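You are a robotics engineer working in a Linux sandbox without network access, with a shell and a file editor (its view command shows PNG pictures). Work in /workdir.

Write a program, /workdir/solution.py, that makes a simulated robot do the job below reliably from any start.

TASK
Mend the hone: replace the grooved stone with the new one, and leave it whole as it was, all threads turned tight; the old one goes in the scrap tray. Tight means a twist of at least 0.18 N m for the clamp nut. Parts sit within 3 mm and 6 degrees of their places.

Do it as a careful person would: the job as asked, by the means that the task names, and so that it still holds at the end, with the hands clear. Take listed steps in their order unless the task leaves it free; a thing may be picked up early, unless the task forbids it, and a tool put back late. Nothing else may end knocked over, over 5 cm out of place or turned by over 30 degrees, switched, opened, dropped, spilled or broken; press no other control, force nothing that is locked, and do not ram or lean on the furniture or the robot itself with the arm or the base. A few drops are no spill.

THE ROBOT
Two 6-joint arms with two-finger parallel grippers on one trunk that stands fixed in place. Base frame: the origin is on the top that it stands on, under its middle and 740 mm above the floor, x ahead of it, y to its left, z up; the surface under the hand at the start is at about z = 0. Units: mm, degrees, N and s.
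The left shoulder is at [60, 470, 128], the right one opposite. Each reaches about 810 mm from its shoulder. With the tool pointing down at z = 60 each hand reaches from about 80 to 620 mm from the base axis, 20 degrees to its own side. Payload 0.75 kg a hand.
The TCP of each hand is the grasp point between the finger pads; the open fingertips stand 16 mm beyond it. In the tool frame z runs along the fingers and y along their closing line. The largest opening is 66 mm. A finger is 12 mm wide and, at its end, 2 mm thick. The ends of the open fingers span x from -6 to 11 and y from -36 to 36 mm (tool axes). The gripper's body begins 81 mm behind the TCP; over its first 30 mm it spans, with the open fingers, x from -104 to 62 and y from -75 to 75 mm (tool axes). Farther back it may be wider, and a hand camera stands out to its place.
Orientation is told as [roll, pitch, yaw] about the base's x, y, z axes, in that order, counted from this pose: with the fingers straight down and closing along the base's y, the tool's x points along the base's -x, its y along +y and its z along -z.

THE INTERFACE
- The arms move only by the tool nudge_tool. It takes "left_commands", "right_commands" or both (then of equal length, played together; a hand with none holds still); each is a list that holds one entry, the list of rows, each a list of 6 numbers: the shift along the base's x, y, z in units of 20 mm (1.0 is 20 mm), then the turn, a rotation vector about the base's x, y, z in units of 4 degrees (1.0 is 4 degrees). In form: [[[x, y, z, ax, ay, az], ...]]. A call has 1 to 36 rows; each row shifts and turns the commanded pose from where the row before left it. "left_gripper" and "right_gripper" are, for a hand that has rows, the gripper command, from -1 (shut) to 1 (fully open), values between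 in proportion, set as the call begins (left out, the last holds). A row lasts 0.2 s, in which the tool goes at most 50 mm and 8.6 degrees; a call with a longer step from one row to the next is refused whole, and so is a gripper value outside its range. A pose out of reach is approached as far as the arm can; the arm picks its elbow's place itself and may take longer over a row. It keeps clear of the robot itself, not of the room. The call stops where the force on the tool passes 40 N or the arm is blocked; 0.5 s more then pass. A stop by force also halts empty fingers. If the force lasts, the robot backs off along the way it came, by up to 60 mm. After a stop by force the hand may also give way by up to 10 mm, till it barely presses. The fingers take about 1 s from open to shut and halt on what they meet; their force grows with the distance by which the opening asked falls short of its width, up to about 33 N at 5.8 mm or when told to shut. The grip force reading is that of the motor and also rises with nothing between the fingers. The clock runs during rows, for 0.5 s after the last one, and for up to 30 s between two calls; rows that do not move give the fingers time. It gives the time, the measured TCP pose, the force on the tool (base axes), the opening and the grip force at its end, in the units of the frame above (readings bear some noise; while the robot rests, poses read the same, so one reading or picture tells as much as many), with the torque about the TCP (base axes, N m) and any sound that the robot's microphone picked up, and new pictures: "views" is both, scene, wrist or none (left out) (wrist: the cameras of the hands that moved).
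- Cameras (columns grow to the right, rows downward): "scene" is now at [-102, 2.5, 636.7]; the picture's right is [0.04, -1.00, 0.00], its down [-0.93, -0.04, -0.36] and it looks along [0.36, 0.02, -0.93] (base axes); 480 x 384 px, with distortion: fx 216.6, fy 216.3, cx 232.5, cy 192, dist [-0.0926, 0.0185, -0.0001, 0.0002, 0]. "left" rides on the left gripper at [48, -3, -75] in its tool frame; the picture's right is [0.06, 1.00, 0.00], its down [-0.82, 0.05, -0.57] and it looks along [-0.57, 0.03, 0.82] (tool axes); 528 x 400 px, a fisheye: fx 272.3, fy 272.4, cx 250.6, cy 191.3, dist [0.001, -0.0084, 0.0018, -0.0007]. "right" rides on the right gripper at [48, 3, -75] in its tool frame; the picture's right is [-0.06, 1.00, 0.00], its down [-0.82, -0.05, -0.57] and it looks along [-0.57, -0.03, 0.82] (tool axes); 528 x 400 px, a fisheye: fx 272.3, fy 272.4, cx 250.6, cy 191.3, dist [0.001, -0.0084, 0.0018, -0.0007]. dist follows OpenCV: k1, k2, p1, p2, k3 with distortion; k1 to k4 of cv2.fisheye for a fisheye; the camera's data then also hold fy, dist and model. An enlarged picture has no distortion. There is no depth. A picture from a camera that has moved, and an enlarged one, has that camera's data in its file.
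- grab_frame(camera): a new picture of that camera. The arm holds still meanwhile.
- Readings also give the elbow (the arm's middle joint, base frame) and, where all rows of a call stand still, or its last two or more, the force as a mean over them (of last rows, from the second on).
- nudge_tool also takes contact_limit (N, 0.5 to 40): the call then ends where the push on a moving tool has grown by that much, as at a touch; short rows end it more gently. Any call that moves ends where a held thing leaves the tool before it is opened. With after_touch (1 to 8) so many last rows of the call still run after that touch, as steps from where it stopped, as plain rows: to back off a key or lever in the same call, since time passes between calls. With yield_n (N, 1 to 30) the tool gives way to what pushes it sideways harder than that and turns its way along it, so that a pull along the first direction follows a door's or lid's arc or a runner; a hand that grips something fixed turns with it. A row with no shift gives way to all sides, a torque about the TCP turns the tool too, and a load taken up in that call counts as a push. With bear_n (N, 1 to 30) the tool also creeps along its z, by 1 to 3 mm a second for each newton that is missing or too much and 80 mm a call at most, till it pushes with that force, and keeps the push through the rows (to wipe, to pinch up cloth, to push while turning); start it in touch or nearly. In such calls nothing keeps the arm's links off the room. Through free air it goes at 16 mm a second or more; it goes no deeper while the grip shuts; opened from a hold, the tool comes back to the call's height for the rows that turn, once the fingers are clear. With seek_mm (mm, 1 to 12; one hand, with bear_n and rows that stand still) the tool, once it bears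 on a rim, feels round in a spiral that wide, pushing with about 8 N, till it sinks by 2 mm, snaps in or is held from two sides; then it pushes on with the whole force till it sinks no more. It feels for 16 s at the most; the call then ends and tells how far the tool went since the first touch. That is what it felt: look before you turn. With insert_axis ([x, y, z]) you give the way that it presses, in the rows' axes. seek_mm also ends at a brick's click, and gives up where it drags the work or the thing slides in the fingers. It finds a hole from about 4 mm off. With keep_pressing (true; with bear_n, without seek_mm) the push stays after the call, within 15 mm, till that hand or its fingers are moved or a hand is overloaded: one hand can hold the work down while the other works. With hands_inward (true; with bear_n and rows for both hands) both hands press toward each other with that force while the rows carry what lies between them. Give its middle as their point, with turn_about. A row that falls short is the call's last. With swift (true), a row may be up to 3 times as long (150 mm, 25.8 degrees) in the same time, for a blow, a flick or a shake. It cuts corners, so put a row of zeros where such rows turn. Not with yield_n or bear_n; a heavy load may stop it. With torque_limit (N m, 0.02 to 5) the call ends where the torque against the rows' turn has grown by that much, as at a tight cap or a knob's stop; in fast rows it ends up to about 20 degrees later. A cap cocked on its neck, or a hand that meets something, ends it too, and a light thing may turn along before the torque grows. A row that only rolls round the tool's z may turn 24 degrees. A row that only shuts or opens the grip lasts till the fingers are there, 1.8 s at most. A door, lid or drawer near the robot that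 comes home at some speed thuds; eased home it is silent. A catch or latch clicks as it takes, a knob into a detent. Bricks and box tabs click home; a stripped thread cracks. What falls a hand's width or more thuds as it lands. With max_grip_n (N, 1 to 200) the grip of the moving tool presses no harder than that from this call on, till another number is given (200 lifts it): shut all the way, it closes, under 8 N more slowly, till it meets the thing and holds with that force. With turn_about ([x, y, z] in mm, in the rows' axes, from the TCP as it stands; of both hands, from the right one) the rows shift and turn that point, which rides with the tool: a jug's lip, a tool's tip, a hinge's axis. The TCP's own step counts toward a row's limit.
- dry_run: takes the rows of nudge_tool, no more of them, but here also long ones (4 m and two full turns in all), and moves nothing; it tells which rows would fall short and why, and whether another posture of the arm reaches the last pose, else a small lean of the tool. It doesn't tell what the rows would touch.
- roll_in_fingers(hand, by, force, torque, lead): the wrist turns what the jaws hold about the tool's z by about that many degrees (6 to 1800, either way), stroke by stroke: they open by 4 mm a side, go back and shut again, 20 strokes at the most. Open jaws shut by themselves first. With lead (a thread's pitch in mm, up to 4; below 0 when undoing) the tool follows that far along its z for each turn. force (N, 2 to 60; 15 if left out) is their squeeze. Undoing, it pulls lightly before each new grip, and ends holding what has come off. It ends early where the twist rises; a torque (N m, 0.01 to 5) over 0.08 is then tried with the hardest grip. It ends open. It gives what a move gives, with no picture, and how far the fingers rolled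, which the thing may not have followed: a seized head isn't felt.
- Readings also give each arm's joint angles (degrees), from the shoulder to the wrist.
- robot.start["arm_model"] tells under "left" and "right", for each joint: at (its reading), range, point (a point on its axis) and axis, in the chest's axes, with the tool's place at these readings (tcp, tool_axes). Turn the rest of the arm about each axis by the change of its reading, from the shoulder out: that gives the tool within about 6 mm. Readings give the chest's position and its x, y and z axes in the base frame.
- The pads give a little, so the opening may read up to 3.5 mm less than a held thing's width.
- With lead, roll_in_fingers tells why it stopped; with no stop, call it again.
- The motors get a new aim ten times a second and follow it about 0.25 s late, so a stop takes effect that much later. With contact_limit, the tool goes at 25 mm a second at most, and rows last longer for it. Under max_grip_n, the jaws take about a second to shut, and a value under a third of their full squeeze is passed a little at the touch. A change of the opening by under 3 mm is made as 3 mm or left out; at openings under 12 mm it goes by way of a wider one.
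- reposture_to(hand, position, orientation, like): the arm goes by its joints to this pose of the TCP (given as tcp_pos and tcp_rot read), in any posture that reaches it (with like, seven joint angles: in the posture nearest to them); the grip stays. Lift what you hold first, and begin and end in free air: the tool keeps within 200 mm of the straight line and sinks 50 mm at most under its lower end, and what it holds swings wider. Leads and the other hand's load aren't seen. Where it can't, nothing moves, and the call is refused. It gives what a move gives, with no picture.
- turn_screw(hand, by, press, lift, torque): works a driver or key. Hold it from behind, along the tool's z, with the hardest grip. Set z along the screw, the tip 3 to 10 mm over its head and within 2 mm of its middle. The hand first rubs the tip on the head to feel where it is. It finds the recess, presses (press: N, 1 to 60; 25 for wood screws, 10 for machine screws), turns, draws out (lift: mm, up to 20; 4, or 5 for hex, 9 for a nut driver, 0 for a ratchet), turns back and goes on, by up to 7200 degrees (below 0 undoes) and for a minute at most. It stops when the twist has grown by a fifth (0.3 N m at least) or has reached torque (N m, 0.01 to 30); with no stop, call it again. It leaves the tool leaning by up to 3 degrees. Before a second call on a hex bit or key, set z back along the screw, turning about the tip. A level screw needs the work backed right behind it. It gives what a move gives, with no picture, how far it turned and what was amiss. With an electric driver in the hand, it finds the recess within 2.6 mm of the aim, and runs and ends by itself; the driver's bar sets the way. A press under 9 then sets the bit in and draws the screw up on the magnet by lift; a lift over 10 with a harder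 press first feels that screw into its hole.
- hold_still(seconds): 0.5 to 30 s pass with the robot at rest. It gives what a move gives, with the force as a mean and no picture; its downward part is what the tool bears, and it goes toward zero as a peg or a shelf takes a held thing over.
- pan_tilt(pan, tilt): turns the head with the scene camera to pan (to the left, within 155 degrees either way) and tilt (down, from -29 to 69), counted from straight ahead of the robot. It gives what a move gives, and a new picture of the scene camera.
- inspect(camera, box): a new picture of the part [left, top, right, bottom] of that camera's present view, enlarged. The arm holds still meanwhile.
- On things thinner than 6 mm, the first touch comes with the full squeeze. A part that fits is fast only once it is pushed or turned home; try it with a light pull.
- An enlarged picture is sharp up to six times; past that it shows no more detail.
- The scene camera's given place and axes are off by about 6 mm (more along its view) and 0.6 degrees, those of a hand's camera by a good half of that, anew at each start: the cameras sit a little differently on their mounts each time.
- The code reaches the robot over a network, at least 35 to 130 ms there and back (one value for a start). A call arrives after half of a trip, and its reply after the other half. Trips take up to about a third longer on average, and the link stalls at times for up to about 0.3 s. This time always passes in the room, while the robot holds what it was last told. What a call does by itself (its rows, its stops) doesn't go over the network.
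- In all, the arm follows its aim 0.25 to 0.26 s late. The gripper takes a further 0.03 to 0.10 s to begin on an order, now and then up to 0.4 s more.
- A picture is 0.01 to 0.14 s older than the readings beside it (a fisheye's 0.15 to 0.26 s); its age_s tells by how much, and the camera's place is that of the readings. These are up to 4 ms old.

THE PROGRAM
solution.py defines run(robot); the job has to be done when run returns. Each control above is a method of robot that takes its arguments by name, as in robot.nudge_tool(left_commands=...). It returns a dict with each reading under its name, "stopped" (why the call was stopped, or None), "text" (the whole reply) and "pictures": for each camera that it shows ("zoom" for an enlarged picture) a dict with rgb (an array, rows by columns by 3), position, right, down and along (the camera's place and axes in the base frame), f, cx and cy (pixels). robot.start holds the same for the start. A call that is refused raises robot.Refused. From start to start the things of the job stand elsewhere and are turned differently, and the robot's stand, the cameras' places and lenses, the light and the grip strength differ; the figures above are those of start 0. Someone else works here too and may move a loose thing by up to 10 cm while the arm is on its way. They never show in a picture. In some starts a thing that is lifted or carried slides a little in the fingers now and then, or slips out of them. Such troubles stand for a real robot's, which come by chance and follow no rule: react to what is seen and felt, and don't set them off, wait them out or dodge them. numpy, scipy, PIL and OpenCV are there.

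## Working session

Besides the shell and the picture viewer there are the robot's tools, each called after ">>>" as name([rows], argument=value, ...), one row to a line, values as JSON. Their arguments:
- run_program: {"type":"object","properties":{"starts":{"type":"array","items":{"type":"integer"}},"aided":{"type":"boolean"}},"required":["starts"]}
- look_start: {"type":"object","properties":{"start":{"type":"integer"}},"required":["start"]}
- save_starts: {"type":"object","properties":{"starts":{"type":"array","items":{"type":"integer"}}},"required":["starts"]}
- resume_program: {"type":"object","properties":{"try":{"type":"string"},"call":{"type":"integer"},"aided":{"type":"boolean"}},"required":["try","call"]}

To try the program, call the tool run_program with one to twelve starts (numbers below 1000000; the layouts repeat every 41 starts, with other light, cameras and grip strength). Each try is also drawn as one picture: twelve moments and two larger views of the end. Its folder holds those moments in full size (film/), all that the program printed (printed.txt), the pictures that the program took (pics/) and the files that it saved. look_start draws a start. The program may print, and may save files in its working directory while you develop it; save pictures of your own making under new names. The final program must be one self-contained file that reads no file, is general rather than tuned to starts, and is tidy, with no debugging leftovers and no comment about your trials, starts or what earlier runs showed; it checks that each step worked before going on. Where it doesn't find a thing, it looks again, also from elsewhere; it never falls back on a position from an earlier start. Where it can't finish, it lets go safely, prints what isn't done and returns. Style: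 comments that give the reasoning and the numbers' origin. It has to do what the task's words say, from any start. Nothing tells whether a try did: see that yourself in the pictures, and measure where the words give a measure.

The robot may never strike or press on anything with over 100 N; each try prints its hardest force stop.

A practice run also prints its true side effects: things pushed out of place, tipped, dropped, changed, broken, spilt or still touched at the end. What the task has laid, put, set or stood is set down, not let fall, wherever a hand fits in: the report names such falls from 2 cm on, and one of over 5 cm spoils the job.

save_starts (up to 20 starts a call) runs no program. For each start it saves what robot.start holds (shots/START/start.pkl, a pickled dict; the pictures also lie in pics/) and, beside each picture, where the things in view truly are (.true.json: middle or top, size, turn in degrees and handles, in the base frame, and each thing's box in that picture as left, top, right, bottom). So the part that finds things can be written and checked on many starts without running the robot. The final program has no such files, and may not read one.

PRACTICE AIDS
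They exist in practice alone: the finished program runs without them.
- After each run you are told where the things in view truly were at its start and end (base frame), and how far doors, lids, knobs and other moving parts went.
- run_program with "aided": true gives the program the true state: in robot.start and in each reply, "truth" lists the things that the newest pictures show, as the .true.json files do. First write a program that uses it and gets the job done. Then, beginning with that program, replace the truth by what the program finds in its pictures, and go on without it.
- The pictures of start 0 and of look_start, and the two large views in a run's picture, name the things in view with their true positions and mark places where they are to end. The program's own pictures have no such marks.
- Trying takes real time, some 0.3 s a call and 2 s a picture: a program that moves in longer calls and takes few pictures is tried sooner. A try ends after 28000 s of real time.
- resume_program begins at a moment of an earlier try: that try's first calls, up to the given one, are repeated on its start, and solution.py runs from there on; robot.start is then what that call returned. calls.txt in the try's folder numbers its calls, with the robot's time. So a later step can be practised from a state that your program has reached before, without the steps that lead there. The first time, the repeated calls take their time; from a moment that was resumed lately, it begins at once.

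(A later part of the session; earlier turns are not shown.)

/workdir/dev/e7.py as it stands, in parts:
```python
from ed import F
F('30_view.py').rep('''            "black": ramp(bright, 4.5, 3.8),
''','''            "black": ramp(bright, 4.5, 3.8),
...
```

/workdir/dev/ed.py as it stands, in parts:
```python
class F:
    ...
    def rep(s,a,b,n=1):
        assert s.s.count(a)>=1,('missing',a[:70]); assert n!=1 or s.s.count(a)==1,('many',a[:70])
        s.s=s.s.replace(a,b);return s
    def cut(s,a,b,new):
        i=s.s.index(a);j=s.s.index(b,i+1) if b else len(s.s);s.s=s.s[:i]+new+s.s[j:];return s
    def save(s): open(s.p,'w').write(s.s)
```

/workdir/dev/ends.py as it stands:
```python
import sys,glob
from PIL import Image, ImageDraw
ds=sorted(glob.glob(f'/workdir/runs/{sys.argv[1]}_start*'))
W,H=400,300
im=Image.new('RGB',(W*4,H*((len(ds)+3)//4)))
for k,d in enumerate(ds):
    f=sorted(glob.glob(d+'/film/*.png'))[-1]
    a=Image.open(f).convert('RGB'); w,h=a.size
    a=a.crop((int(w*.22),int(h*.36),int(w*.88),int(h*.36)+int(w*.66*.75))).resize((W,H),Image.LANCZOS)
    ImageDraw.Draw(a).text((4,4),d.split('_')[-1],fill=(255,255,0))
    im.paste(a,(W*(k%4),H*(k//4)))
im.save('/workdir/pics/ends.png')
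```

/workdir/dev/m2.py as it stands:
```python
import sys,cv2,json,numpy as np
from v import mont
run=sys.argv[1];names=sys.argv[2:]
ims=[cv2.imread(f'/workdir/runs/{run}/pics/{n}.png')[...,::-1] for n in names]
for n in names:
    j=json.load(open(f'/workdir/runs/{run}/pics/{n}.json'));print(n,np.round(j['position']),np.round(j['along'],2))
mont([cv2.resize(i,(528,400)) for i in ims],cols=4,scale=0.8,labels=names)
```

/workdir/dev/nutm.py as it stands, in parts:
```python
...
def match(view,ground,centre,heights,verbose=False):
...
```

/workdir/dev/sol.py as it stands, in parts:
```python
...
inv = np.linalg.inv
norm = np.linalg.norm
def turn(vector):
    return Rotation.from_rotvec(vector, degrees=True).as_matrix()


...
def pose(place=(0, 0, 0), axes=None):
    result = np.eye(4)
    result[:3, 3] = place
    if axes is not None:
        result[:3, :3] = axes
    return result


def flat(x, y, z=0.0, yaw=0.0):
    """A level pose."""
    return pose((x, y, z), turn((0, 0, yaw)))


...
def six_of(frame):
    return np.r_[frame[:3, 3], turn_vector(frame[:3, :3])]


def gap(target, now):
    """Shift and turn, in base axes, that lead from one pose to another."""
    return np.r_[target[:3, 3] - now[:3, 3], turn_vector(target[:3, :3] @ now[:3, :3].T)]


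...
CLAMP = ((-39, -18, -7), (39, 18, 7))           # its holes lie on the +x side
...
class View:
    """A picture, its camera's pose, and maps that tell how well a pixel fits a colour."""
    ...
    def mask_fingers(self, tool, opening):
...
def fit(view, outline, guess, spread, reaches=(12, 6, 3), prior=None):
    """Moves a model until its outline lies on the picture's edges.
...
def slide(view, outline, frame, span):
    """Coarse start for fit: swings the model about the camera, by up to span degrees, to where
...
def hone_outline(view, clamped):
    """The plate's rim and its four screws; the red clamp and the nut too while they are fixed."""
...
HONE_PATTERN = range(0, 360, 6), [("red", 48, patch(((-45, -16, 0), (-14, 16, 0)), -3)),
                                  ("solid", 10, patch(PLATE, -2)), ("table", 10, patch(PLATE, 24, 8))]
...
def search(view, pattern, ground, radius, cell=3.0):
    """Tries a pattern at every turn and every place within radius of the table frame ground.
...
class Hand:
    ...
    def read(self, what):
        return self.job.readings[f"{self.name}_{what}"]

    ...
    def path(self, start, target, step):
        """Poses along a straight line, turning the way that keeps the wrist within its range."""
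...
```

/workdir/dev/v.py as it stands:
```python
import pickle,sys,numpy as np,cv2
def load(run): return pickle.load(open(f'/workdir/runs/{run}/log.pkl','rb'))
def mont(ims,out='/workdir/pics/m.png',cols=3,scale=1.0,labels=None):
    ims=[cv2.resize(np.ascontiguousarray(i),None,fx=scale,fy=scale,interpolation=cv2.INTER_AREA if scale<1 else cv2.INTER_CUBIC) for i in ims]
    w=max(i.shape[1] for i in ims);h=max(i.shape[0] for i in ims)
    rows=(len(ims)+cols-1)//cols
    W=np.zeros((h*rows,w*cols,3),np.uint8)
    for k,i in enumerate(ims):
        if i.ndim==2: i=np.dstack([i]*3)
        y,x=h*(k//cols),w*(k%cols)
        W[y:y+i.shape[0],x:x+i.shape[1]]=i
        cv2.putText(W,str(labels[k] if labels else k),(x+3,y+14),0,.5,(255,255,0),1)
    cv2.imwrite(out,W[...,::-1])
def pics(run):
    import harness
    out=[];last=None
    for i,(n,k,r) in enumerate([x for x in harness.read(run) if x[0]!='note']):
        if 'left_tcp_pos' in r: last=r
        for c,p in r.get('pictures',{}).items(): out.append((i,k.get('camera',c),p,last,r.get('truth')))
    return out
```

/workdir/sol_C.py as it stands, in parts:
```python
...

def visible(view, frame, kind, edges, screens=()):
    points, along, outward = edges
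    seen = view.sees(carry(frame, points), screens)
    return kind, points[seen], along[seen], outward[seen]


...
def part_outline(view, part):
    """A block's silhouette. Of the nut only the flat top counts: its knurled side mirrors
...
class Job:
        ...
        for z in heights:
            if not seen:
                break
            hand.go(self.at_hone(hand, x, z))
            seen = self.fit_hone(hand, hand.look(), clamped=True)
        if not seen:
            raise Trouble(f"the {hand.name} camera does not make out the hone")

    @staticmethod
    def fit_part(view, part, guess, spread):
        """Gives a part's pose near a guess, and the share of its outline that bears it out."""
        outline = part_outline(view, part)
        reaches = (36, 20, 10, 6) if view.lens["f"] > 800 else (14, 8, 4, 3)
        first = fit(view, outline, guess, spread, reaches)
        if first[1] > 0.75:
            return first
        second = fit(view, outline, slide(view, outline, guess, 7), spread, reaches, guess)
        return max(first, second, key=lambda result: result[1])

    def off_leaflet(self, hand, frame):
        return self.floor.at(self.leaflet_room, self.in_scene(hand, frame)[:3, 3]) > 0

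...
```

View /workdir/pics/ends.png

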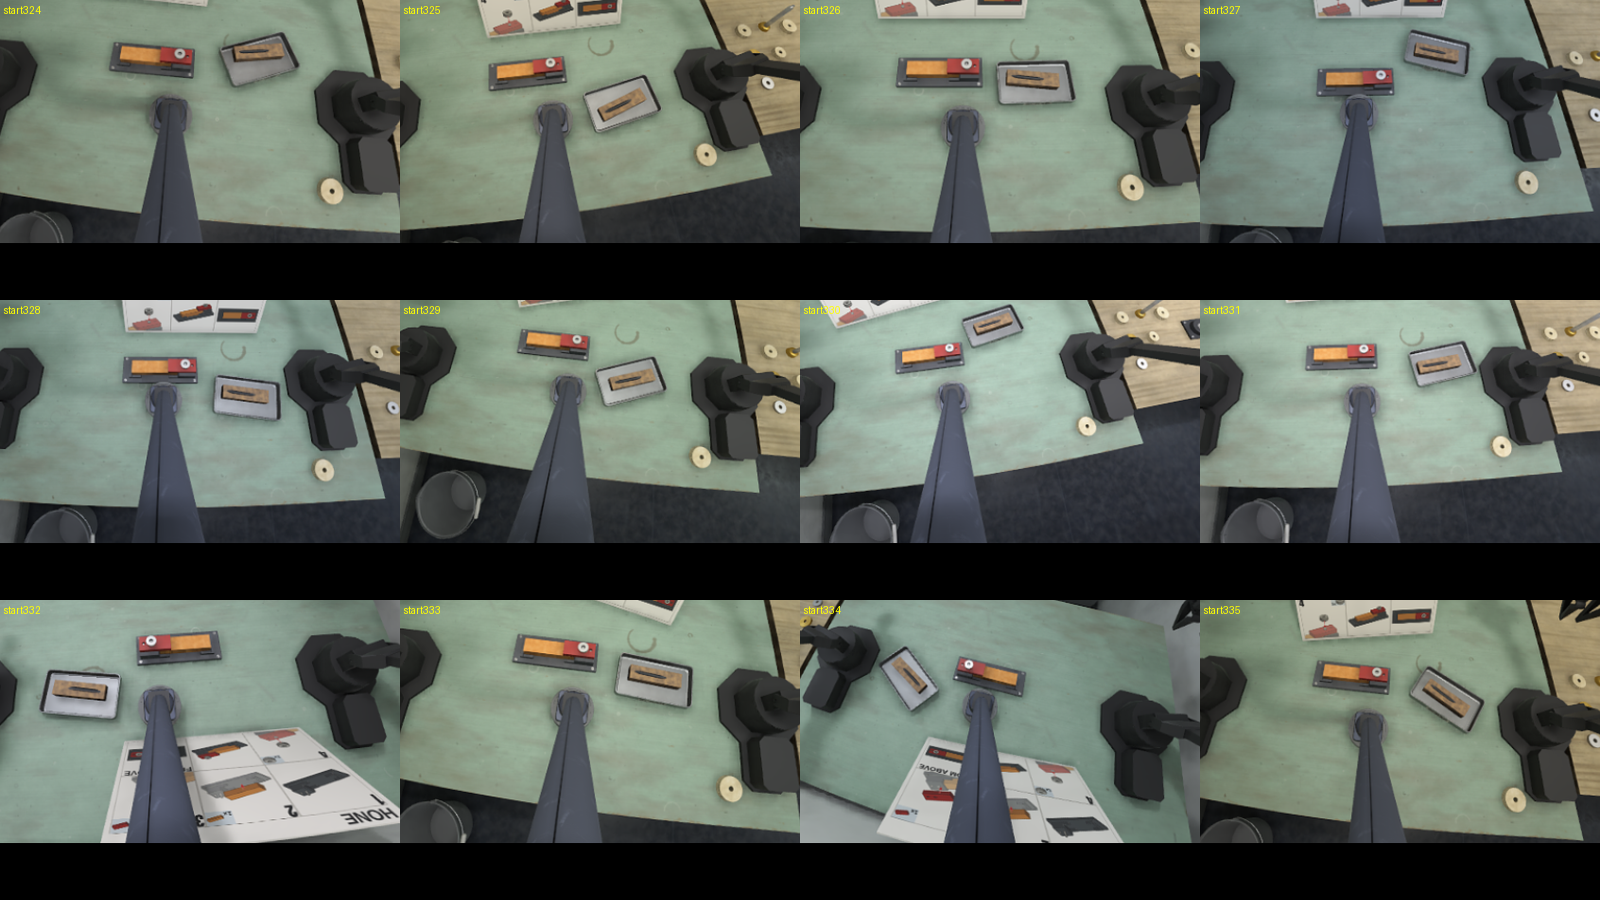

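```bash
cd /workdir/dev && python3 m2.py 055_start324 304_zoom 310_zoom 314_zoom 324_zoom 354_zoom 370_zoom 374_zoom 378_zoom | cut -c1-50
```

```text
304_zoom [ 300. -219.  176.] [ 0.32  0.46 -0.83]
310_zoom [158. -41. 158.] [-0.02  0.57 -0.82]
314_zoom [159. -42. 153.] [-0.02  0.58 -0.81]
324_zoom [274. -51. 124.] [ 0.05  0.62 -0.78]
354_zoom [272. -38. 176.] [ 0.06  0.57 -0.82]
370_zoom [149. -46. 161.] [-0.03  0.57 -0.82]
374_zoom [148. -43. 162.] [-0.03  0.57 -0.82]
378_zoom [148. -44. 132.] [-0.03  0.59 -0.81]
```

View /workdir/pics/m.png

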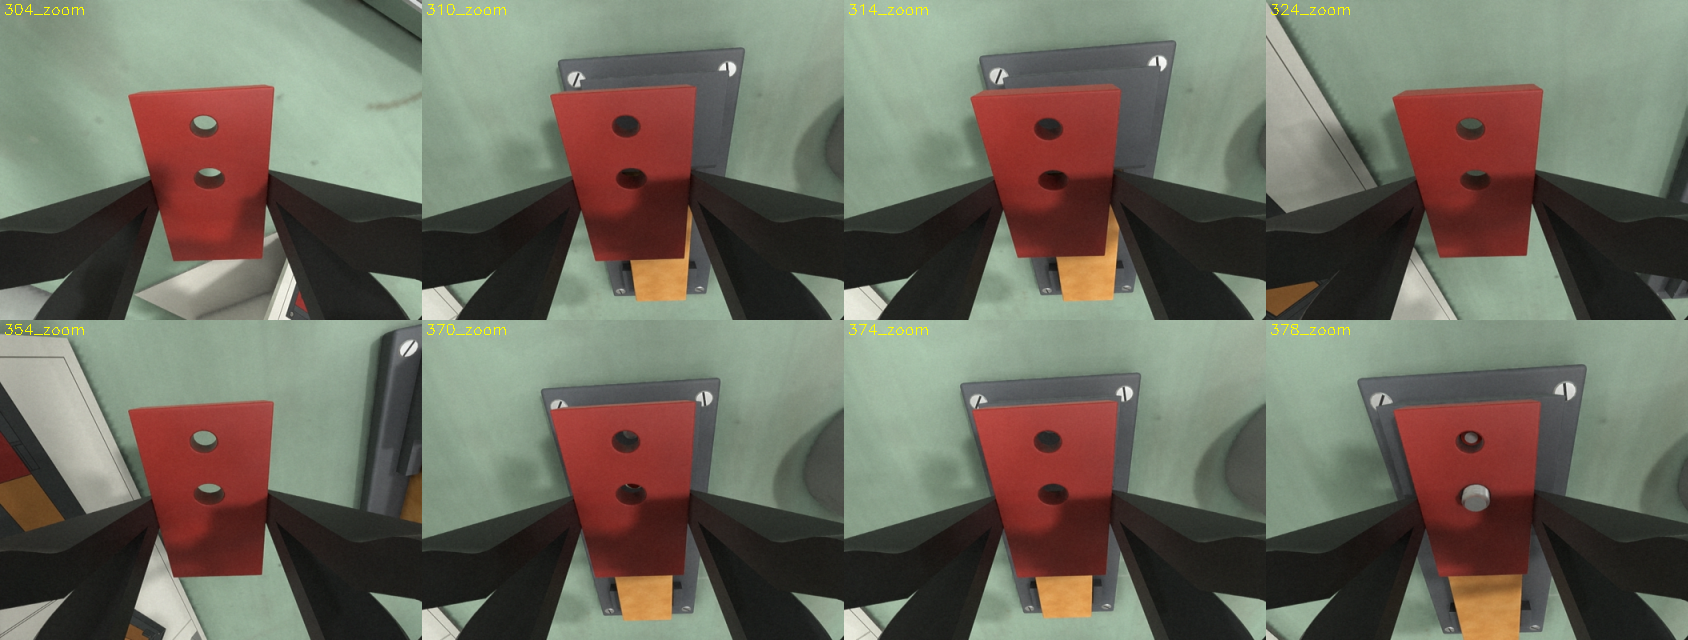

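```bash
cd /workdir/dev && cat > t_324.py <<'E'
import sys,glob,json,os,cv2,numpy as np
import sol
from sol import *
sol.log=lambda *a:None
np.set_printoptions(precision=1,suppress=True,linewidth=170)
def load(n,run='055_start324'):
    f=f'/workdir/runs/{run}/pics/{n}';j=json.load(open(f+'.json'));j['rgb']=cv2.imread(f+'.png')[...,::-1].copy();return j
first=sorted(glob.glob('/workdir/runs/055_start324/pics/*_right.png'),key=lambda f:int(os.path.basename(f).split('_')[0]))
print([os.path.basename(f)[:3] for f in first])
# hone per picture, in the terms of the given camera pose
for n in [os.path.basename(f)[:-4] for f in first]:
    v=View(load(n))
    if not(100<v.eye[0]<200 and -80<v.eye[1]<60): continue
    g=flat(145,-9,0,-90);o=hone_outline(v,False)
    fr,sh=fit(v,o,slide(v,o,g,8),[20,20,20,5,5,6],(14,8,4,3))
    print(n,v.eye.round(),six_of(fr),round(sh,2))
for n in ('311_zoom','315_zoom','363_zoom','371_zoom','375_zoom'):
    v=View(load(n));o=hone_outline(v,False);g=flat(145,-9,0,-90)
    print(n,v.eye.round())
E
python3 t_324.py; grep -n -A9 "def fit_hone" ../src/50_job.py; grep -n "fit_hone" ../src/50_job.py
```

```text
['000', '010', '027', '028', '030', '032', '134', '161', '171', '176', '282', '287', '336', '341', '386', '388', '391', '396']
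027_right [144. -59. 226.] [148.6  -6.3   1.8   0.7  -0.2 -82.1] 0.92
028_right [144. -59. 226.] [148.7  -6.4   1.6   0.8  -0.2 -82.1] 0.92
030_right [149. -54. 193.] [148.5  -7.2   1.5   0.8  -0.3 -82. ] 0.93
032_right [149. -56. 164.] [147.6  -8.1   3.8  -6.8   6.8 -81.8] 0.81
134_right [145. -45. 176.] [149.9  -6.8   1.3   0.9  -0.1 -82.1] 0.93
161_right [138.  34. 177.] [159.7  -3.3   0.7   1.2  -0.1 -82.3] 0.93
171_right [148.  36. 171.] [164.4 -23.2   9.8   1.4  -0.9 -82.1] 0.42
386_right [150. -47. 178.] [149.   -7.4   1.3   0.8  -0.2 -82. ] 0.93
311_zoom [158. -41. 158.]
315_zoom [159. -42. 153.]
363_zoom [158. -39. 161.]
371_zoom [149. -46. 161.]
375_zoom [148. -43. 162.]
123:    def fit_hone(self, hand, view, clamped=False, coarse=False):
124-        outline = hone_outline(view, clamped)
125-        guess = slide(view, outline, hand.hone, 6) if coarse else hand.hone
126-        tilt = 6 if clamped else 0.05           # the plate alone is too flat to tell its tilt
127-        frame, share = fit(view, outline, guess, [20, 20, 20, tilt, tilt, 6], (14, 8, 4, 3), hand.hone)
128-        if share > 0.6:
129-            hand.level_by(frame)
130-        return share > 0.6
131-
132-    def meet_hone(self, hand, x, heights):
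123:    def fit_hone(self, hand, view, clamped=False, coarse=False):
139:        seen = self.fit_hone(hand, view, clamped=True, coarse=True)
144:            seen = self.fit_hone(hand, hand.look(), clamped=True)
291:            self.fit_hone(hand, view)
504:            self.fit_hone(hand, hand.look())
653:        self.fit_hone(hand, view)
702:            self.fit_hone(hand, hand.look())
```

```bash
cd /workdir/dev && python3 - <<'E'
import glob,re,numpy as np
sh=[]
for f in sorted(glob.glob('/workdir/runs/0[45][0-9]_*/log.txt')):
    if f.split('/')[3][:3] not in('046','051','054'): continue
    L=open(f).read().split('\n')
    for a,b in zip(L,L[1:]):
        m=re.match(r'(\d+)\s+hold (nut|clamp)',a);n=re.match(r'(\d+)\s+fit ([\d.]+)(.*)',b)
        if m and n and int(n[1])==int(m[1])+1: sh.append((float(n[2]),f.split('/')[3],m[1],m[2],n[3]))
s=np.array([x[0] for x in sh]);print(len(s),np.percentile(s,[1,5,25,50]),(s<=0.6).sum())
for x in sorted(sh)[:14]: print(x)
E
cat >> t_324.py <<'E'
print('---')
for n,g in (('311_zoom',flat(159.7,-3.3,0.7,-82.3)),('315_zoom',flat(159.7,-3.3,0.7,-82.3)),('363_zoom',flat(159.7,-3.3,0.7,-82.3)),('371_zoom',flat(149.5,-7,1,-82))):
    v=View(load(n));v.held=[(pose((v.eye[0],v.eye[1]+41,v.eye[2]-85),turn((0,0,-82))),CLAMP)];o=hone_outline(v,False)
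    for name,st in(('fine',g),('coarse',slide(v,o,g,6))):
        fr,sh=fit(v,o,st,[20,20,20,.05,.05,6],(14,8,4,3),g);print(n,name,six_of(fr),round(sh,2))
E
python3 t_324.py | sed -n '/---/,$p'
```

```text
172 [0.71 0.73 0.76 0.81] 0
(0.7, '046_start209', '214', 'clamp', ' [-0.6  2.1  0.8 -0.   0.  -0.3]')
(0.71, '051_start213', '341', 'clamp', ' [-0.2 -0.3 -1.  -0.   0.  -0. ]')
(0.71, '051_start258', '344', 'clamp', ' [ 0.2 -0.1 -0.9 -0.   0.  -0.2]')
(0.72, '046_start201', '277', 'clamp', ' [ 0.2 -0.4 -1.2 -0.   0.   0.1]')
(0.72, '051_start230', '380', 'clamp', ' [ 0.5  0.1 -0.6  0.   0.   0.1]')
(0.72, '051_start258', '330', 'clamp', ' [-0.5  0.3  0.9 -0.   0.   0.1]')
(0.72, '051_start287', '396', 'clamp', ' [-0.1 -0.9 -0.9 -0.   0.  -0.2]')
(0.72, '054_start12', '328', 'clamp', ' [ 0.4 -0.1 -0.8 -0.   0.  -0.1]')
(0.73, '046_start200', '275', 'clamp', ' [ 0.3  0.2 -0.3  0.   0.  -0.2]')
(0.73, '046_start206', '247', 'clamp', ' [-0.  -0.1 -0.4 -0.   0.  -0. ]')
(0.73, '046_start209', '217', 'clamp', ' [ 0.  -0.4 -0.5 -0.   0.  -0. ]')
(0.73, '051_start254', '301', 'clamp', ' [ 0.2 -0.4 -0.2 -0.   0.  -0.1]')
(0.73, '054_start8', '360', 'clamp', ' [-0.1 -0.2 -1.  -0.   0.1 -0.1]')
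(0.74, '046_start208', '246', 'clamp', ' [ 0.3 -0.3 -1.  -0.   0.  -0.2]')
---
311_zoom fine [159.6  -7.1   2.8   0.   -0.  -82. ] 0.17
311_zoom coarse [150.1  -8.4   2.9   0.   -0.  -81.8] 0.66
315_zoom fine [159.3  -7.5   2.6   0.   -0.  -81.9] 0.17
315_zoom coarse [150.2  -8.8   2.9   0.   -0.  -81.8] 0.67
363_zoom fine [150.5  -8.2   2.9   0.   -0.  -81.8] 0.65
363_zoom coarse [150.4  -8.2   2.8   0.    0.  -81.8] 0.66
371_zoom fine [149.2  -7.4   3.    0.   -0.  -81.8] 0.75
371_zoom coarse [149.2  -7.4   3.    0.   -0.  -81.8] 0.75
```

```bash
cd /workdir/dev && grep -n -A10 "def fit_part" ../src/50_job.py && grep -n -B1 -A3 "^def visible" ../src/30_view.py && python3 - <<'E'
from ed import F
F('30_view.py').rep('''def visible(view, frame''','''def fit_widely(view, outline, guess, spread, reaches=(14, 8, 4, 3)):
    """Fits from the guess and, unless that is well borne out, from a coarse start too; gives the better."""
    first = fit(view, outline, guess, spread, reaches)
    if first[1] > 0.75:
        return first
    second = fit(view, outline, slide(view, outline, guess, 7), spread, reaches, guess)
    return max(first, second, key=lambda result: result[1])


def visible(view, frame''').save()
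F('50_job.py').cut('    def fit_hone(','        if share > 0.6:','''    @staticmethod
    def fit_hone(hand, view, clamped=False):
        """Measures the hone in a hand's picture, and tells whether that worked; if not, the last measure stands."""
        tilt = 6 if clamped else 0.05           # the plate alone is too flat to tell its tilt
        frame, share = fit_widely(view, hone_outline(view, clamped), hand.hone, [20, 20, 20, tilt, tilt, 6])
''').rep('clamped=True, coarse=True)','clamped=True)').cut('''        outline = part_outline(view, part)
        reaches =''','    def off_leaflet','''        reaches = (36, 20, 10, 6) if view.lens["f"] > 800 else (14, 8, 4, 3)
        return fit_widely(view, part_outline(view, part), guess, spread, reaches)

''').save()
E
cd .. && sh final.sh && python3 dev/unused.py | head -2 && diff sol_C.py solution.py; cd dev; cat >> t_324.py <<'E'
print('+++')
g=flat(159.7,-3.3,0.7,-82.3)
for n in ('311_zoom','315_zoom','363_zoom'):
    v=View(load(n));v.held=[(pose((v.eye[0],v.eye[1]+41,v.eye[2]-85),turn((0,0,-82))),CLAMP)]
    fr,sh=fit_widely(v,hone_outline(v,False),g,[20,20,20,.05,.05,6]);print(n,six_of(fr),round(sh,2))
E
python3 t_324.py | sed -n '/+++/,$p'
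```

```text
149:    def fit_part(view, part, guess, spread):
150-        """Gives a part's pose near a guess, and the share of its outline that bears it out."""
151-        outline = part_outline(view, part)
152-        reaches = (36, 20, 10, 6) if view.lens["f"] > 800 else (14, 8, 4, 3)
153-        first = fit(view, outline, guess, spread, reaches)
154-        if first[1] > 0.75:
155-            return first
156-        second = fit(view, outline, slide(view, outline, guess, 7), spread, reaches, guess)
157-        return max(first, second, key=lambda result: result[1])
158-
159-    def off_leaflet(self, hand, frame):
194-
195:def visible(view, frame, kind, edges, screens=()):
196-    points, along, outward = edges
197-    seen = view.sees(carry(frame, points), screens)
198-    return kind, points[seen], along[seen], outward[seen]
1858 solution.py
once: []
unknown: set()
434a435,443
> def fit_widely(view, outline, guess, spread, reaches=(14, 8, 4, 3)):
>     """Fits from the guess and, unless that is well borne out, from a coarse start too; gives the better."""
>     first = fit(view, outline, guess, spread, reaches)
>     if first[1] > 0.75:
>         return first
>     second = fit(view, outline, slide(view, outline, guess, 7), spread, reaches, guess)
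>     return max(first, second, key=lambda result: result[1])
> 
> 
1105,1107c1114,1116
<     def fit_hone(self, hand, view, clamped=False, coarse=False):
<         outline = hone_outline(view, clamped)
<         guess = slide(view, outline, hand.hone, 6) if coarse else hand.hone
---
>     @staticmethod
>     def fit_hone(hand, view, clamped=False):
>         """Measures the hone in a hand's picture, and tells whether that worked; if not, the last measure stands."""
1109c1118
<         frame, share = fit(view, outline, guess, [20, 20, 20, tilt, tilt, 6], (14, 8, 4, 3), hand.hone)
---
>         frame, share = fit_widely(view, hone_outline(view, clamped), hand.hone, [20, 20, 20, tilt, tilt, 6])
1121c1130
<         seen = self.fit_hone(hand, view, clamped=True, coarse=True)
---
>         seen = self.fit_hone(hand, view, clamped=True)
1133d1141
<         outline = part_outline(view, part)
1135,1139c1143
<         first = fit(view, outline, guess, spread, reaches)
<         if first[1] > 0.75:
<             return first
<         second = fit(view, outline, slide(view, outline, guess, 7), spread, reaches, guess)
<         return max(first, second, key=lambda result: result[1])
---
>         return fit_widely(view, part_outline(view, part), guess, spread, reaches)
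+++
311_zoom [150.1  -8.4   2.9   0.   -0.  -81.8] 0.66
315_zoom [150.2  -8.8   2.9   0.   -0.  -81.8] 0.67
363_zoom [150.4  -8.2   2.9   0.    0.  -81.8] 0.66
```

```bash
cd /workdir/dev && cat > t_meet.py <<'E'
import sys,glob,json,os,cv2,numpy as np
import sol
from sol import *
from multiprocessing import Pool
def load(f):
    j=json.load(open(f[:-4]+'.json'));j['rgb']=cv2.imread(f)[...,::-1].copy();return j
def one(d):
    out=[]
    num=lambda f:int(os.path.basename(f).split('_')[0])
    sc=sorted(glob.glob(d+'/pics/*_scene.png'),key=num)[1]
    hone=search(View(load(sc)),HONE_PATTERN,flat(150,0),200,4.0)[0]
    for side in('left','right'):
        f=sorted(glob.glob(d+f'/pics/*_{side}.png'),key=num)[3];v=View(load(f))
        tool=v.camera@inv(pose((48,0,-75),np.array([[0,1,0],[-.82,0,-.57],[-.57,0,.82]]).T));v.mask_fingers(tool,66)
        g=search(v,HONE_PATTERN,hone,60)[0];o=hone_outline(v,True);sp=[20,20,20,6,6,6]
        a=fit(v,o,slide(v,o,g,6),sp,(14,8,4,3),g);b=fit_widely(v,o,g,sp)
        e=gap(a[0],b[0]);out.append((a[1],b[1],norm(e[:3]),norm(e[3:])))
    return out
if __name__=='__main__':
    r=np.array(sum(Pool(4).map(one,sorted(glob.glob('/workdir/runs/05[235]_start*'))),[]))
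    print(len(r),'least shares',r[:,:2].min(0).round(2),'largest difference',r[:,2:].max(0).round(2))
E
timeout 550 python3 t_meet.py
```

```text
72 least shares [0.85 0.85] largest difference [0.2  0.09]
```

>>> run_program(starts=[336,337,338,339,340,341,342,343,344,345,346,347], aided=false)

```text
start 336: the program ran to its end; ended at 827 s after 553 calls; force stops 0; side effects: none; picture: runs/056_start336/film.png
truly, at the start (base frame, mm): new stone middle [10.0, 279.0, 13.0], turned 66.0 degrees; stone clamp middle [95.0, -51.0, 45.0], turned -90.0 degrees; clamp nut middle [95.0, -59.0, 59.0], turned -90.0 degrees; grooved stone middle [95.0, 25.0, 25.0], turned -90.0 degrees; tray top [171.0, -273.0, 4.0], turned -72.0 degrees; honing leaflet middle [341.0, 73.0, 133.0], turned -97.0 degrees; scrap tray middle [171.0, -273.0, 13.0], turned -72.0 degrees
truly, at the end (base frame, mm): new stone middle [96.0, 24.0, 25.0], turned 90.0 degrees; stone clamp middle [95.0, -50.0, 45.0], turned -90.0 degrees; clamp nut middle [95.0, -59.0, 59.0], turned 48.0 degrees; grooved stone middle [188.0, -274.0, 17.0], turned -76.0 degrees; tray top [171.0, -273.0, 4.0], turned -72.0 degrees; scrap tray middle [171.0, -273.0, 13.0], turned -72.0 degrees; middling rawhide disc middle [155.0, -700.0, 7.0], turned -90.0 degrees; honing leaflet middle [341.0, 73.0, 133.0], turned -97.0 degrees; wide brass plate middle [65.0, -700.0, 4.0], turned -90.0 degrees
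The nut bore a twist of 0.33 N m, as read.
The hone is mended.

start 337: the program ran to its end; ended at 634 s after 398 calls; force stops 0; side effects: none; picture: runs/056_start337/film.png
truly, at the start (base frame, mm): new stone middle [120.0, 276.0, 13.0], turned -9.0 degrees; stone clamp middle [145.0, -1.0, 45.0], turned -90.0 degrees; clamp nut middle [145.0, -9.0, 59.0], turned -90.0 degrees; grooved stone middle [145.0, 75.0, 25.0], turned -90.0 degrees; tray top [147.0, -205.0, 4.0], turned -74.0 degrees; honing leaflet middle [414.0, 191.0, 133.0], turned -88.0 degrees; scrap tray middle [147.0, -205.0, 13.0], turned -74.0 degrees
truly, at the end (base frame, mm): new stone middle [146.0, 74.0, 25.0], turned -90.0 degrees; stone clamp middle [145.0, 0.0, 45.0], turned -90.0 degrees; clamp nut middle [145.0, -9.0, 59.0], turned 106.0 degrees; grooved stone middle [146.0, -202.0, 17.0], turned -73.0 degrees; tray top [147.0, -205.0, 4.0], turned -74.0 degrees; middling rawhide disc middle [205.0, -650.0, 7.0], turned -90.0 degrees; honing leaflet middle [414.0, 191.0, 133.0], turned -88.0 degrees; scrap tray middle [147.0, -205.0, 13.0], turned -74.0 degrees; wide brass plate middle [115.0, -650.0, 4.0], turned -90.0 degrees; steel spacer middle [25.0, -650.0, 4.0], turned -90.0 degrees; smallest rawhide disc middle [115.0, -740.0, 7.0], turned -90.0 degrees
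The nut bore a twist of 0.35 N m, as read.
The hone is mended.

start 338: the program ran to its end; ended at 745 s after 486 calls; force stops 0; side effects: none; picture: runs/056_start338/film.png
truly, at the start (base frame, mm): new stone middle [112.0, 291.0, 13.0], turned 114.0 degrees; stone clamp middle [95.0, -1.0, 45.0], turned -90.0 degrees; clamp nut middle [95.0, -9.0, 59.0], turned -90.0 degrees; grooved stone middle [95.0, 75.0, 25.0], turned -90.0 degrees; tray top [6.0, -175.0, 4.0], turned -64.0 degrees; middling rawhide disc middle [155.0, -650.0, 7.0], turned -90.0 degrees; wide brass plate middle [65.0, -650.0, 4.0], turned -90.0 degrees; honing leaflet middle [381.0, 36.0, 133.0], turned -84.0 degrees
truly, at the end (base frame, mm): new stone middle [96.0, 75.0, 25.0], turned 90.0 degrees; stone clamp middle [95.0, 0.0, 45.0], turned -90.0 degrees; clamp nut middle [95.0, -9.0, 59.0], turned 33.0 degrees; grooved stone middle [9.0, -171.0, 17.0], turned -64.0 degrees; tray top [6.0, -175.0, 4.0], turned -64.0 degrees; middling rawhide disc middle [155.0, -650.0, 7.0], turned -90.0 degrees; wide brass plate middle [65.0, -650.0, 4.0], turned -90.0 degrees; steel spacer middle [-25.0, -650.0, 4.0], turned -90.0 degrees; scrap tray middle [6.0, -175.0, 13.0], turned -64.0 degrees; smallest rawhide disc middle [65.0, -740.0, 7.0], turned -90.0 degrees
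The nut bore a twist of 0.34 N m, as read.
The hone is mended.

start 339: the program ran to its end; ended at 645 s after 409 calls; force stops 0; side effects: none; picture: runs/056_start339/film.png
truly, at the start (base frame, mm): new stone middle [97.0, 260.0, 13.0], turned -29.0 degrees; stone clamp middle [145.0, -1.0, 45.0], turned -90.0 degrees; clamp nut middle [145.0, -9.0, 59.0], turned -90.0 degrees; grooved stone middle [145.0, 75.0, 25.0], turned -90.0 degrees; tray top [159.0, -209.0, 4.0], turned -103.0 degrees; honing leaflet middle [413.0, 146.0, 133.0], turned -86.0 degrees; scrap tray middle [159.0, -209.0, 13.0], turned -103.0 degrees
truly, at the end (base frame, mm): new stone middle [146.0, 74.0, 25.0], turned -90.0 degrees; stone clamp middle [145.0, -2.0, 45.0], turned -90.0 degrees; clamp nut middle [145.0, -9.0, 59.0], turned 99.0 degrees; grooved stone middle [156.0, -210.0, 17.0], turned -104.0 degrees; tray top [159.0, -209.0, 4.0], turned -103.0 degrees; middling rawhide disc middle [205.0, -650.0, 7.0], turned -90.0 degrees; scrap tray middle [159.0, -209.0, 13.0], turned -103.0 degrees; wide brass plate middle [115.0, -650.0, 4.0], turned -90.0 degrees; honing leaflet middle [413.0, 146.0, 133.0], turned -86.0 degrees; steel spacer middle [25.0, -650.0, 4.0], turned -90.0 degrees; smallest rawhide disc middle [115.0, -740.0, 7.0], turned -90.0 degrees
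The nut bore a twist of 0.34 N m, as read.
The hone is mended.

start 340: the program ran to its end; ended at 731 s after 462 calls; force stops 0; side effects: none; picture: runs/056_start340/film.png
truly, at the start (base frame, mm): new stone middle [103.0, 281.0, 13.0], turned -22.0 degrees; stone clamp middle [95.0, -1.0, 45.0], turned -90.0 degrees; clamp nut middle [95.0, -9.0, 59.0], turned -90.0 degrees; grooved stone middle [95.0, 75.0, 25.0], turned -90.0 degrees; tray top [16.0, -213.0, 4.0], turned -120.0 degrees; honing leaflet middle [371.0, 125.0, 133.0], turned -76.0 degrees; scrap tray middle [16.0, -213.0, 13.0], turned -120.0 degrees
truly, at the end (base frame, mm): new stone middle [95.0, 76.0, 25.0], turned -90.0 degrees; stone clamp middle [95.0, -2.0, 45.0], turned -91.0 degrees; clamp nut middle [95.0, -9.0, 59.0], turned 43.0 degrees; grooved stone middle [19.0, -205.0, 17.0], turned -116.0 degrees; tray top [16.0, -213.0, 4.0], turned -120.0 degrees; middling rawhide disc middle [155.0, -650.0, 7.0], turned -90.0 degrees; honing leaflet middle [371.0, 125.0, 133.0], turned -76.0 degrees; wide brass plate middle [65.0, -650.0, 4.0], turned -90.0 degrees; scrap tray middle [16.0, -213.0, 13.0], turned -120.0 degrees; steel spacer middle [-25.0, -650.0, 4.0], turned -90.0 degrees; smallest rawhide disc middle [65.0, -740.0, 7.0], turned -90.0 degrees
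The nut bore a twist of 0.32 N m, as read.
The hone is mended.

start 341: the program ran to its end; ended at 708 s after 435 calls; force stops 0; side effects: none; picture: runs/056_start341/film.png
truly, at the start (base frame, mm): new stone middle [154.0, 276.0, 13.0], turned 17.0 degrees; stone clamp middle [145.0, -1.0, 45.0], turned -90.0 degrees; clamp nut middle [145.0, -9.0, 59.0], turned -90.0 degrees; grooved stone middle [145.0, 75.0, 25.0], turned -90.0 degrees; tray top [172.0, -233.0, 4.0], turned -120.0 degrees; honing leaflet middle [437.0, 106.0, 133.0], turned -81.0 degrees; scrap tray middle [172.0, -233.0, 13.0], turned -120.0 degrees
truly, at the end (base frame, mm): new stone middle [146.0, 74.0, 25.0], turned 90.0 degrees; stone clamp middle [145.0, -1.0, 45.0], turned -90.0 degrees; clamp nut middle [145.0, -9.0, 59.0], turned 138.0 degrees; grooved stone middle [172.0, -223.0, 17.0], turned -115.0 degrees; tray top [172.0, -233.0, 4.0], turned -120.0 degrees; middling rawhide disc middle [205.0, -650.0, 7.0], turned -90.0 degrees; scrap tray middle [172.0, -233.0, 13.0], turned -120.0 degrees; wide brass plate middle [115.0, -650.0, 4.0], turned -90.0 degrees; steel spacer middle [25.0, -650.0, 4.0], turned -90.0 degrees; honing leaflet middle [437.0, 106.0, 133.0], turned -81.0 degrees; smallest rawhide disc middle [115.0, -740.0, 7.0], turned -90.0 degrees
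Trying to take the clamp off: the right arm was stopped (stopped in row 9 (right hand): the held thing left the tool; the commanded pose is now the measured one).
Trying to lay the new stone in: the left arm was stopped (stopped in row 7 (left hand): the held thing left the tool; the commanded pose is now the measured one).
The nut bore a twist of 0.34 N m, as read.
The hone is mended.

start 342: the program ran to its end; ended at 697 s after 439 calls; force stops 0; side effects: none; picture: runs/056_start342/film.png
truly, at the start (base frame, mm): new stone middle [181.0, 287.0, 13.0], turned -98.0 degrees; stone clamp middle [95.0, -1.0, 45.0], turned -90.0 degrees; clamp nut middle [95.0, -9.0, 59.0], turned -90.0 degrees; grooved stone middle [95.0, 75.0, 25.0], turned -90.0 degrees; tray top [176.0, -197.0, 4.0], turned -81.0 degrees; honing leaflet middle [341.0, 145.0, 133.0], turned -86.0 degrees; scrap tray middle [176.0, -197.0, 13.0], turned -81.0 degrees
truly, at the end (base frame, mm): new stone middle [96.0, 74.0, 25.0], turned -90.0 degrees; stone clamp middle [96.0, -2.0, 45.0], turned -91.0 degrees; clamp nut middle [95.0, -9.0, 59.0], turned 6.0 degrees; grooved stone middle [176.0, -194.0, 17.0], turned -84.0 degrees; tray top [176.0, -197.0, 4.0], turned -81.0 degrees; honing leaflet middle [341.0, 145.0, 133.0], turned -86.0 degrees; scrap tray middle [176.0, -197.0, 13.0], turned -81.0 degrees; middling rawhide disc middle [155.0, -650.0, 7.0], turned -90.0 degrees; wide brass plate middle [65.0, -650.0, 4.0], turned -90.0 degrees; steel spacer middle [-25.0, -650.0, 4.0], turned -90.0 degrees; smallest rawhide disc middle [65.0, -740.0, 7.0], turned -90.0 degrees
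The nut bore a twist of 0.35 N m, as read.
The hone is mended.

start 343: the program ran to its end; ended at 689 s after 423 calls; force stops 0; side effects: none; picture: runs/056_start343/film.png
truly, at the start (base frame, mm): new stone middle [249.0, 267.0, 13.0], turned 88.0 degrees; stone clamp middle [145.0, -1.0, 45.0], turned -90.0 degrees; clamp nut middle [145.0, -9.0, 59.0], turned -90.0 degrees; grooved stone middle [145.0, 75.0, 25.0], turned -90.0 degrees; tray top [40.0, -200.0, 4.0], turned -112.0 degrees; honing leaflet middle [428.0, 40.0, 133.0], turned -90.0 degrees; scrap tray middle [40.0, -200.0, 13.0], turned -112.0 degrees
truly, at the end (base frame, mm): new stone middle [146.0, 74.0, 25.0], turned 90.0 degrees; stone clamp middle [145.0, 0.0, 45.0], turned -90.0 degrees; clamp nut middle [145.0, -9.0, 59.0], turned 126.0 degrees; grooved stone middle [51.0, -200.0, 17.0], turned -114.0 degrees; tray top [40.0, -200.0, 4.0], turned -112.0 degrees; middling rawhide disc middle [205.0, -650.0, 7.0], turned -90.0 degrees; wide brass plate middle [115.0, -650.0, 4.0], turned -90.0 degrees; steel spacer middle [25.0, -650.0, 4.0], turned -90.0 degrees; scrap tray middle [40.0, -200.0, 13.0], turned -112.0 degrees; smallest rawhide disc middle [115.0, -740.0, 7.0], turned -90.0 degrees
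Trying to take the nut off: the right arm was stopped (stopped in row 10 (right hand): the held thing left the tool; the commanded pose is now the measured one).
The nut bore a twist of 0.39 N m, as read.
The hone is mended.

start 344: the program ran to its end; ended at 616 s after 384 calls; force stops 0; side effects: none; picture: runs/056_start344/film.png
truly, at the start (base frame, mm): new stone middle [177.0, 291.0, 13.0], turned 172.0 degrees; stone clamp middle [145.0, -1.0, 45.0], turned -90.0 degrees; clamp nut middle [145.0, -9.0, 59.0], turned -90.0 degrees; grooved stone middle [145.0, 75.0, 25.0], turned -90.0 degrees; tray top [109.0, -252.0, 4.0], turned -56.0 degrees; honing leaflet middle [403.0, 72.0, 133.0], turned -89.0 degrees; scrap tray middle [109.0, -252.0, 13.0], turned -56.0 degrees
truly, at the end (base frame, mm): new stone middle [146.0, 75.0, 25.0], turned 90.0 degrees; stone clamp middle [145.0, -1.0, 45.0], turned -90.0 degrees; clamp nut middle [145.0, -9.0, 59.0], turned 137.0 degrees; grooved stone middle [114.0, -255.0, 17.0], turned -45.0 degrees; tray top [109.0, -252.0, 4.0], turned -56.0 degrees; middling rawhide disc middle [205.0, -650.0, 7.0], turned -90.0 degrees; scrap tray middle [109.0, -252.0, 13.0], turned -56.0 degrees; wide brass plate middle [115.0, -650.0, 4.0], turned -90.0 degrees; steel spacer middle [25.0, -650.0, 4.0], turned -90.0 degrees; smallest rawhide disc middle [115.0, -740.0, 7.0], turned -90.0 degrees; honing leaflet middle [403.0, 72.0, 133.0], turned -89.0 degrees
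The nut bore a twist of 0.34 N m, as read.
The hone is mended.

start 345: the program ran to its end; ended at 634 s after 389 calls; force stops 0; side effects: none; picture: runs/056_start345/film.png
truly, at the start (base frame, mm): new stone middle [49.0, 219.0, 13.0], turned 178.0 degrees; stone clamp middle [145.0, -1.0, 45.0], turned -90.0 degrees; clamp nut middle [145.0, -9.0, 59.0], turned -90.0 degrees; grooved stone middle [145.0, 75.0, 25.0], turned -90.0 degrees; tray top [152.0, -186.0, 4.0], turned -88.0 degrees; honing leaflet middle [414.0, 14.0, 133.0], turned -105.0 degrees; scrap tray middle [152.0, -186.0, 13.0], turned -88.0 degrees
truly, at the end (base frame, mm): new stone middle [145.0, 76.0, 25.0], turned -90.0 degrees; stone clamp middle [145.0, 0.0, 45.0], turned -90.0 degrees; clamp nut middle [145.0, -9.0, 59.0], turned 126.0 degrees; grooved stone middle [157.0, -178.0, 17.0], turned -90.0 degrees; tray top [152.0, -186.0, 4.0], turned -87.0 degrees; middling rawhide disc middle [205.0, -650.0, 7.0], turned -90.0 degrees; wide brass plate middle [115.0, -650.0, 4.0], turned -90.0 degrees; scrap tray middle [152.0, -186.0, 13.0], turned -87.0 degrees; steel spacer middle [25.0, -650.0, 4.0], turned -90.0 degrees; smallest rawhide disc middle [115.0, -740.0, 7.0], turned -90.0 degrees
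The nut bore a twist of 0.36 N m, as read.
The hone is mended.

start 346: the program ran to its end; ended at 690 s after 426 calls; force stops 0; side effects: none; picture: runs/056_start346/film.png
truly, at the start (base frame, mm): new stone middle [172.0, 282.0, 13.0], turned 60.0 degrees; stone clamp middle [145.0, -1.0, 45.0], turned -90.0 degrees; clamp nut middle [145.0, -9.0, 59.0], turned -90.0 degrees; grooved stone middle [145.0, 75.0, 25.0], turned -90.0 degrees; tray top [231.0, -240.0, 4.0], turned -72.0 degrees; honing leaflet middle [453.0, 113.0, 133.0], turned -91.0 degrees; scrap tray middle [231.0, -240.0, 13.0], turned -72.0 degrees
truly, at the end (base frame, mm): new stone middle [146.0, 76.0, 25.0], turned 90.0 degrees; stone clamp middle [145.0, 0.0, 45.0], turned -91.0 degrees; clamp nut middle [145.0, -9.0, 59.0], turned 126.0 degrees; grooved stone middle [237.0, -242.0, 17.0], turned -75.0 degrees; tray top [231.0, -240.0, 4.0], turned -72.0 degrees; scrap tray middle [231.0, -240.0, 13.0], turned -72.0 degrees; middling rawhide disc middle [205.0, -650.0, 7.0], turned -90.0 degrees; wide brass plate middle [115.0, -650.0, 4.0], turned -90.0 degrees; steel spacer middle [25.0, -650.0, 4.0], turned -90.0 degrees; honing leaflet middle [453.0, 113.0, 133.0], turned -91.0 degrees; smallest rawhide disc middle [115.0, -740.0, 7.0], turned -90.0 degrees
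The nut bore a twist of 0.36 N m, as read.
The hone is mended.

start 347: the program ran to its end; ended at 727 s after 449 calls; force stops 0; side effects: none; picture: runs/056_start347/film.png
truly, at the start (base frame, mm): new stone middle [195.0, 309.0, 13.0], turned -87.0 degrees; stone clamp middle [145.0, -1.0, 45.0], turned -90.0 degrees; clamp nut middle [145.0, -9.0, 59.0], turned -90.0 degrees; grooved stone middle [145.0, 75.0, 25.0], turned -90.0 degrees; tray top [215.0, -237.0, 4.0], turned -110.0 degrees; honing leaflet middle [448.0, -3.0, 133.0], turned -94.0 degrees; scrap tray middle [215.0, -237.0, 13.0], turned -110.0 degrees
truly, at the end (base frame, mm): new stone middle [146.0, 74.0, 25.0], turned -90.0 degrees; stone clamp middle [144.0, -1.0, 45.0], turned -87.0 degrees; clamp nut middle [145.0, -9.0, 59.0], turned -95.0 degrees; grooved stone middle [223.0, -233.0, 17.0], turned -108.0 degrees; tray top [215.0, -237.0, 4.0], turned -110.0 degrees; scrap tray middle [215.0, -237.0, 13.0], turned -110.0 degrees; middling rawhide disc middle [205.0, -650.0, 7.0], turned -90.0 degrees; wide brass plate middle [115.0, -650.0, 4.0], turned -90.0 degrees; steel spacer middle [25.0, -650.0, 4.0], turned -90.0 degrees; smallest rawhide disc middle [115.0, -740.0, 7.0], turned -90.0 degrees
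The nut bore a twist of 0.37 N m, as read.
The hone is mended.
```

```bash
cd /workdir && cp solution.py sol_D.py && python3 dev/ends.py 056
```

```text
(no output)
```

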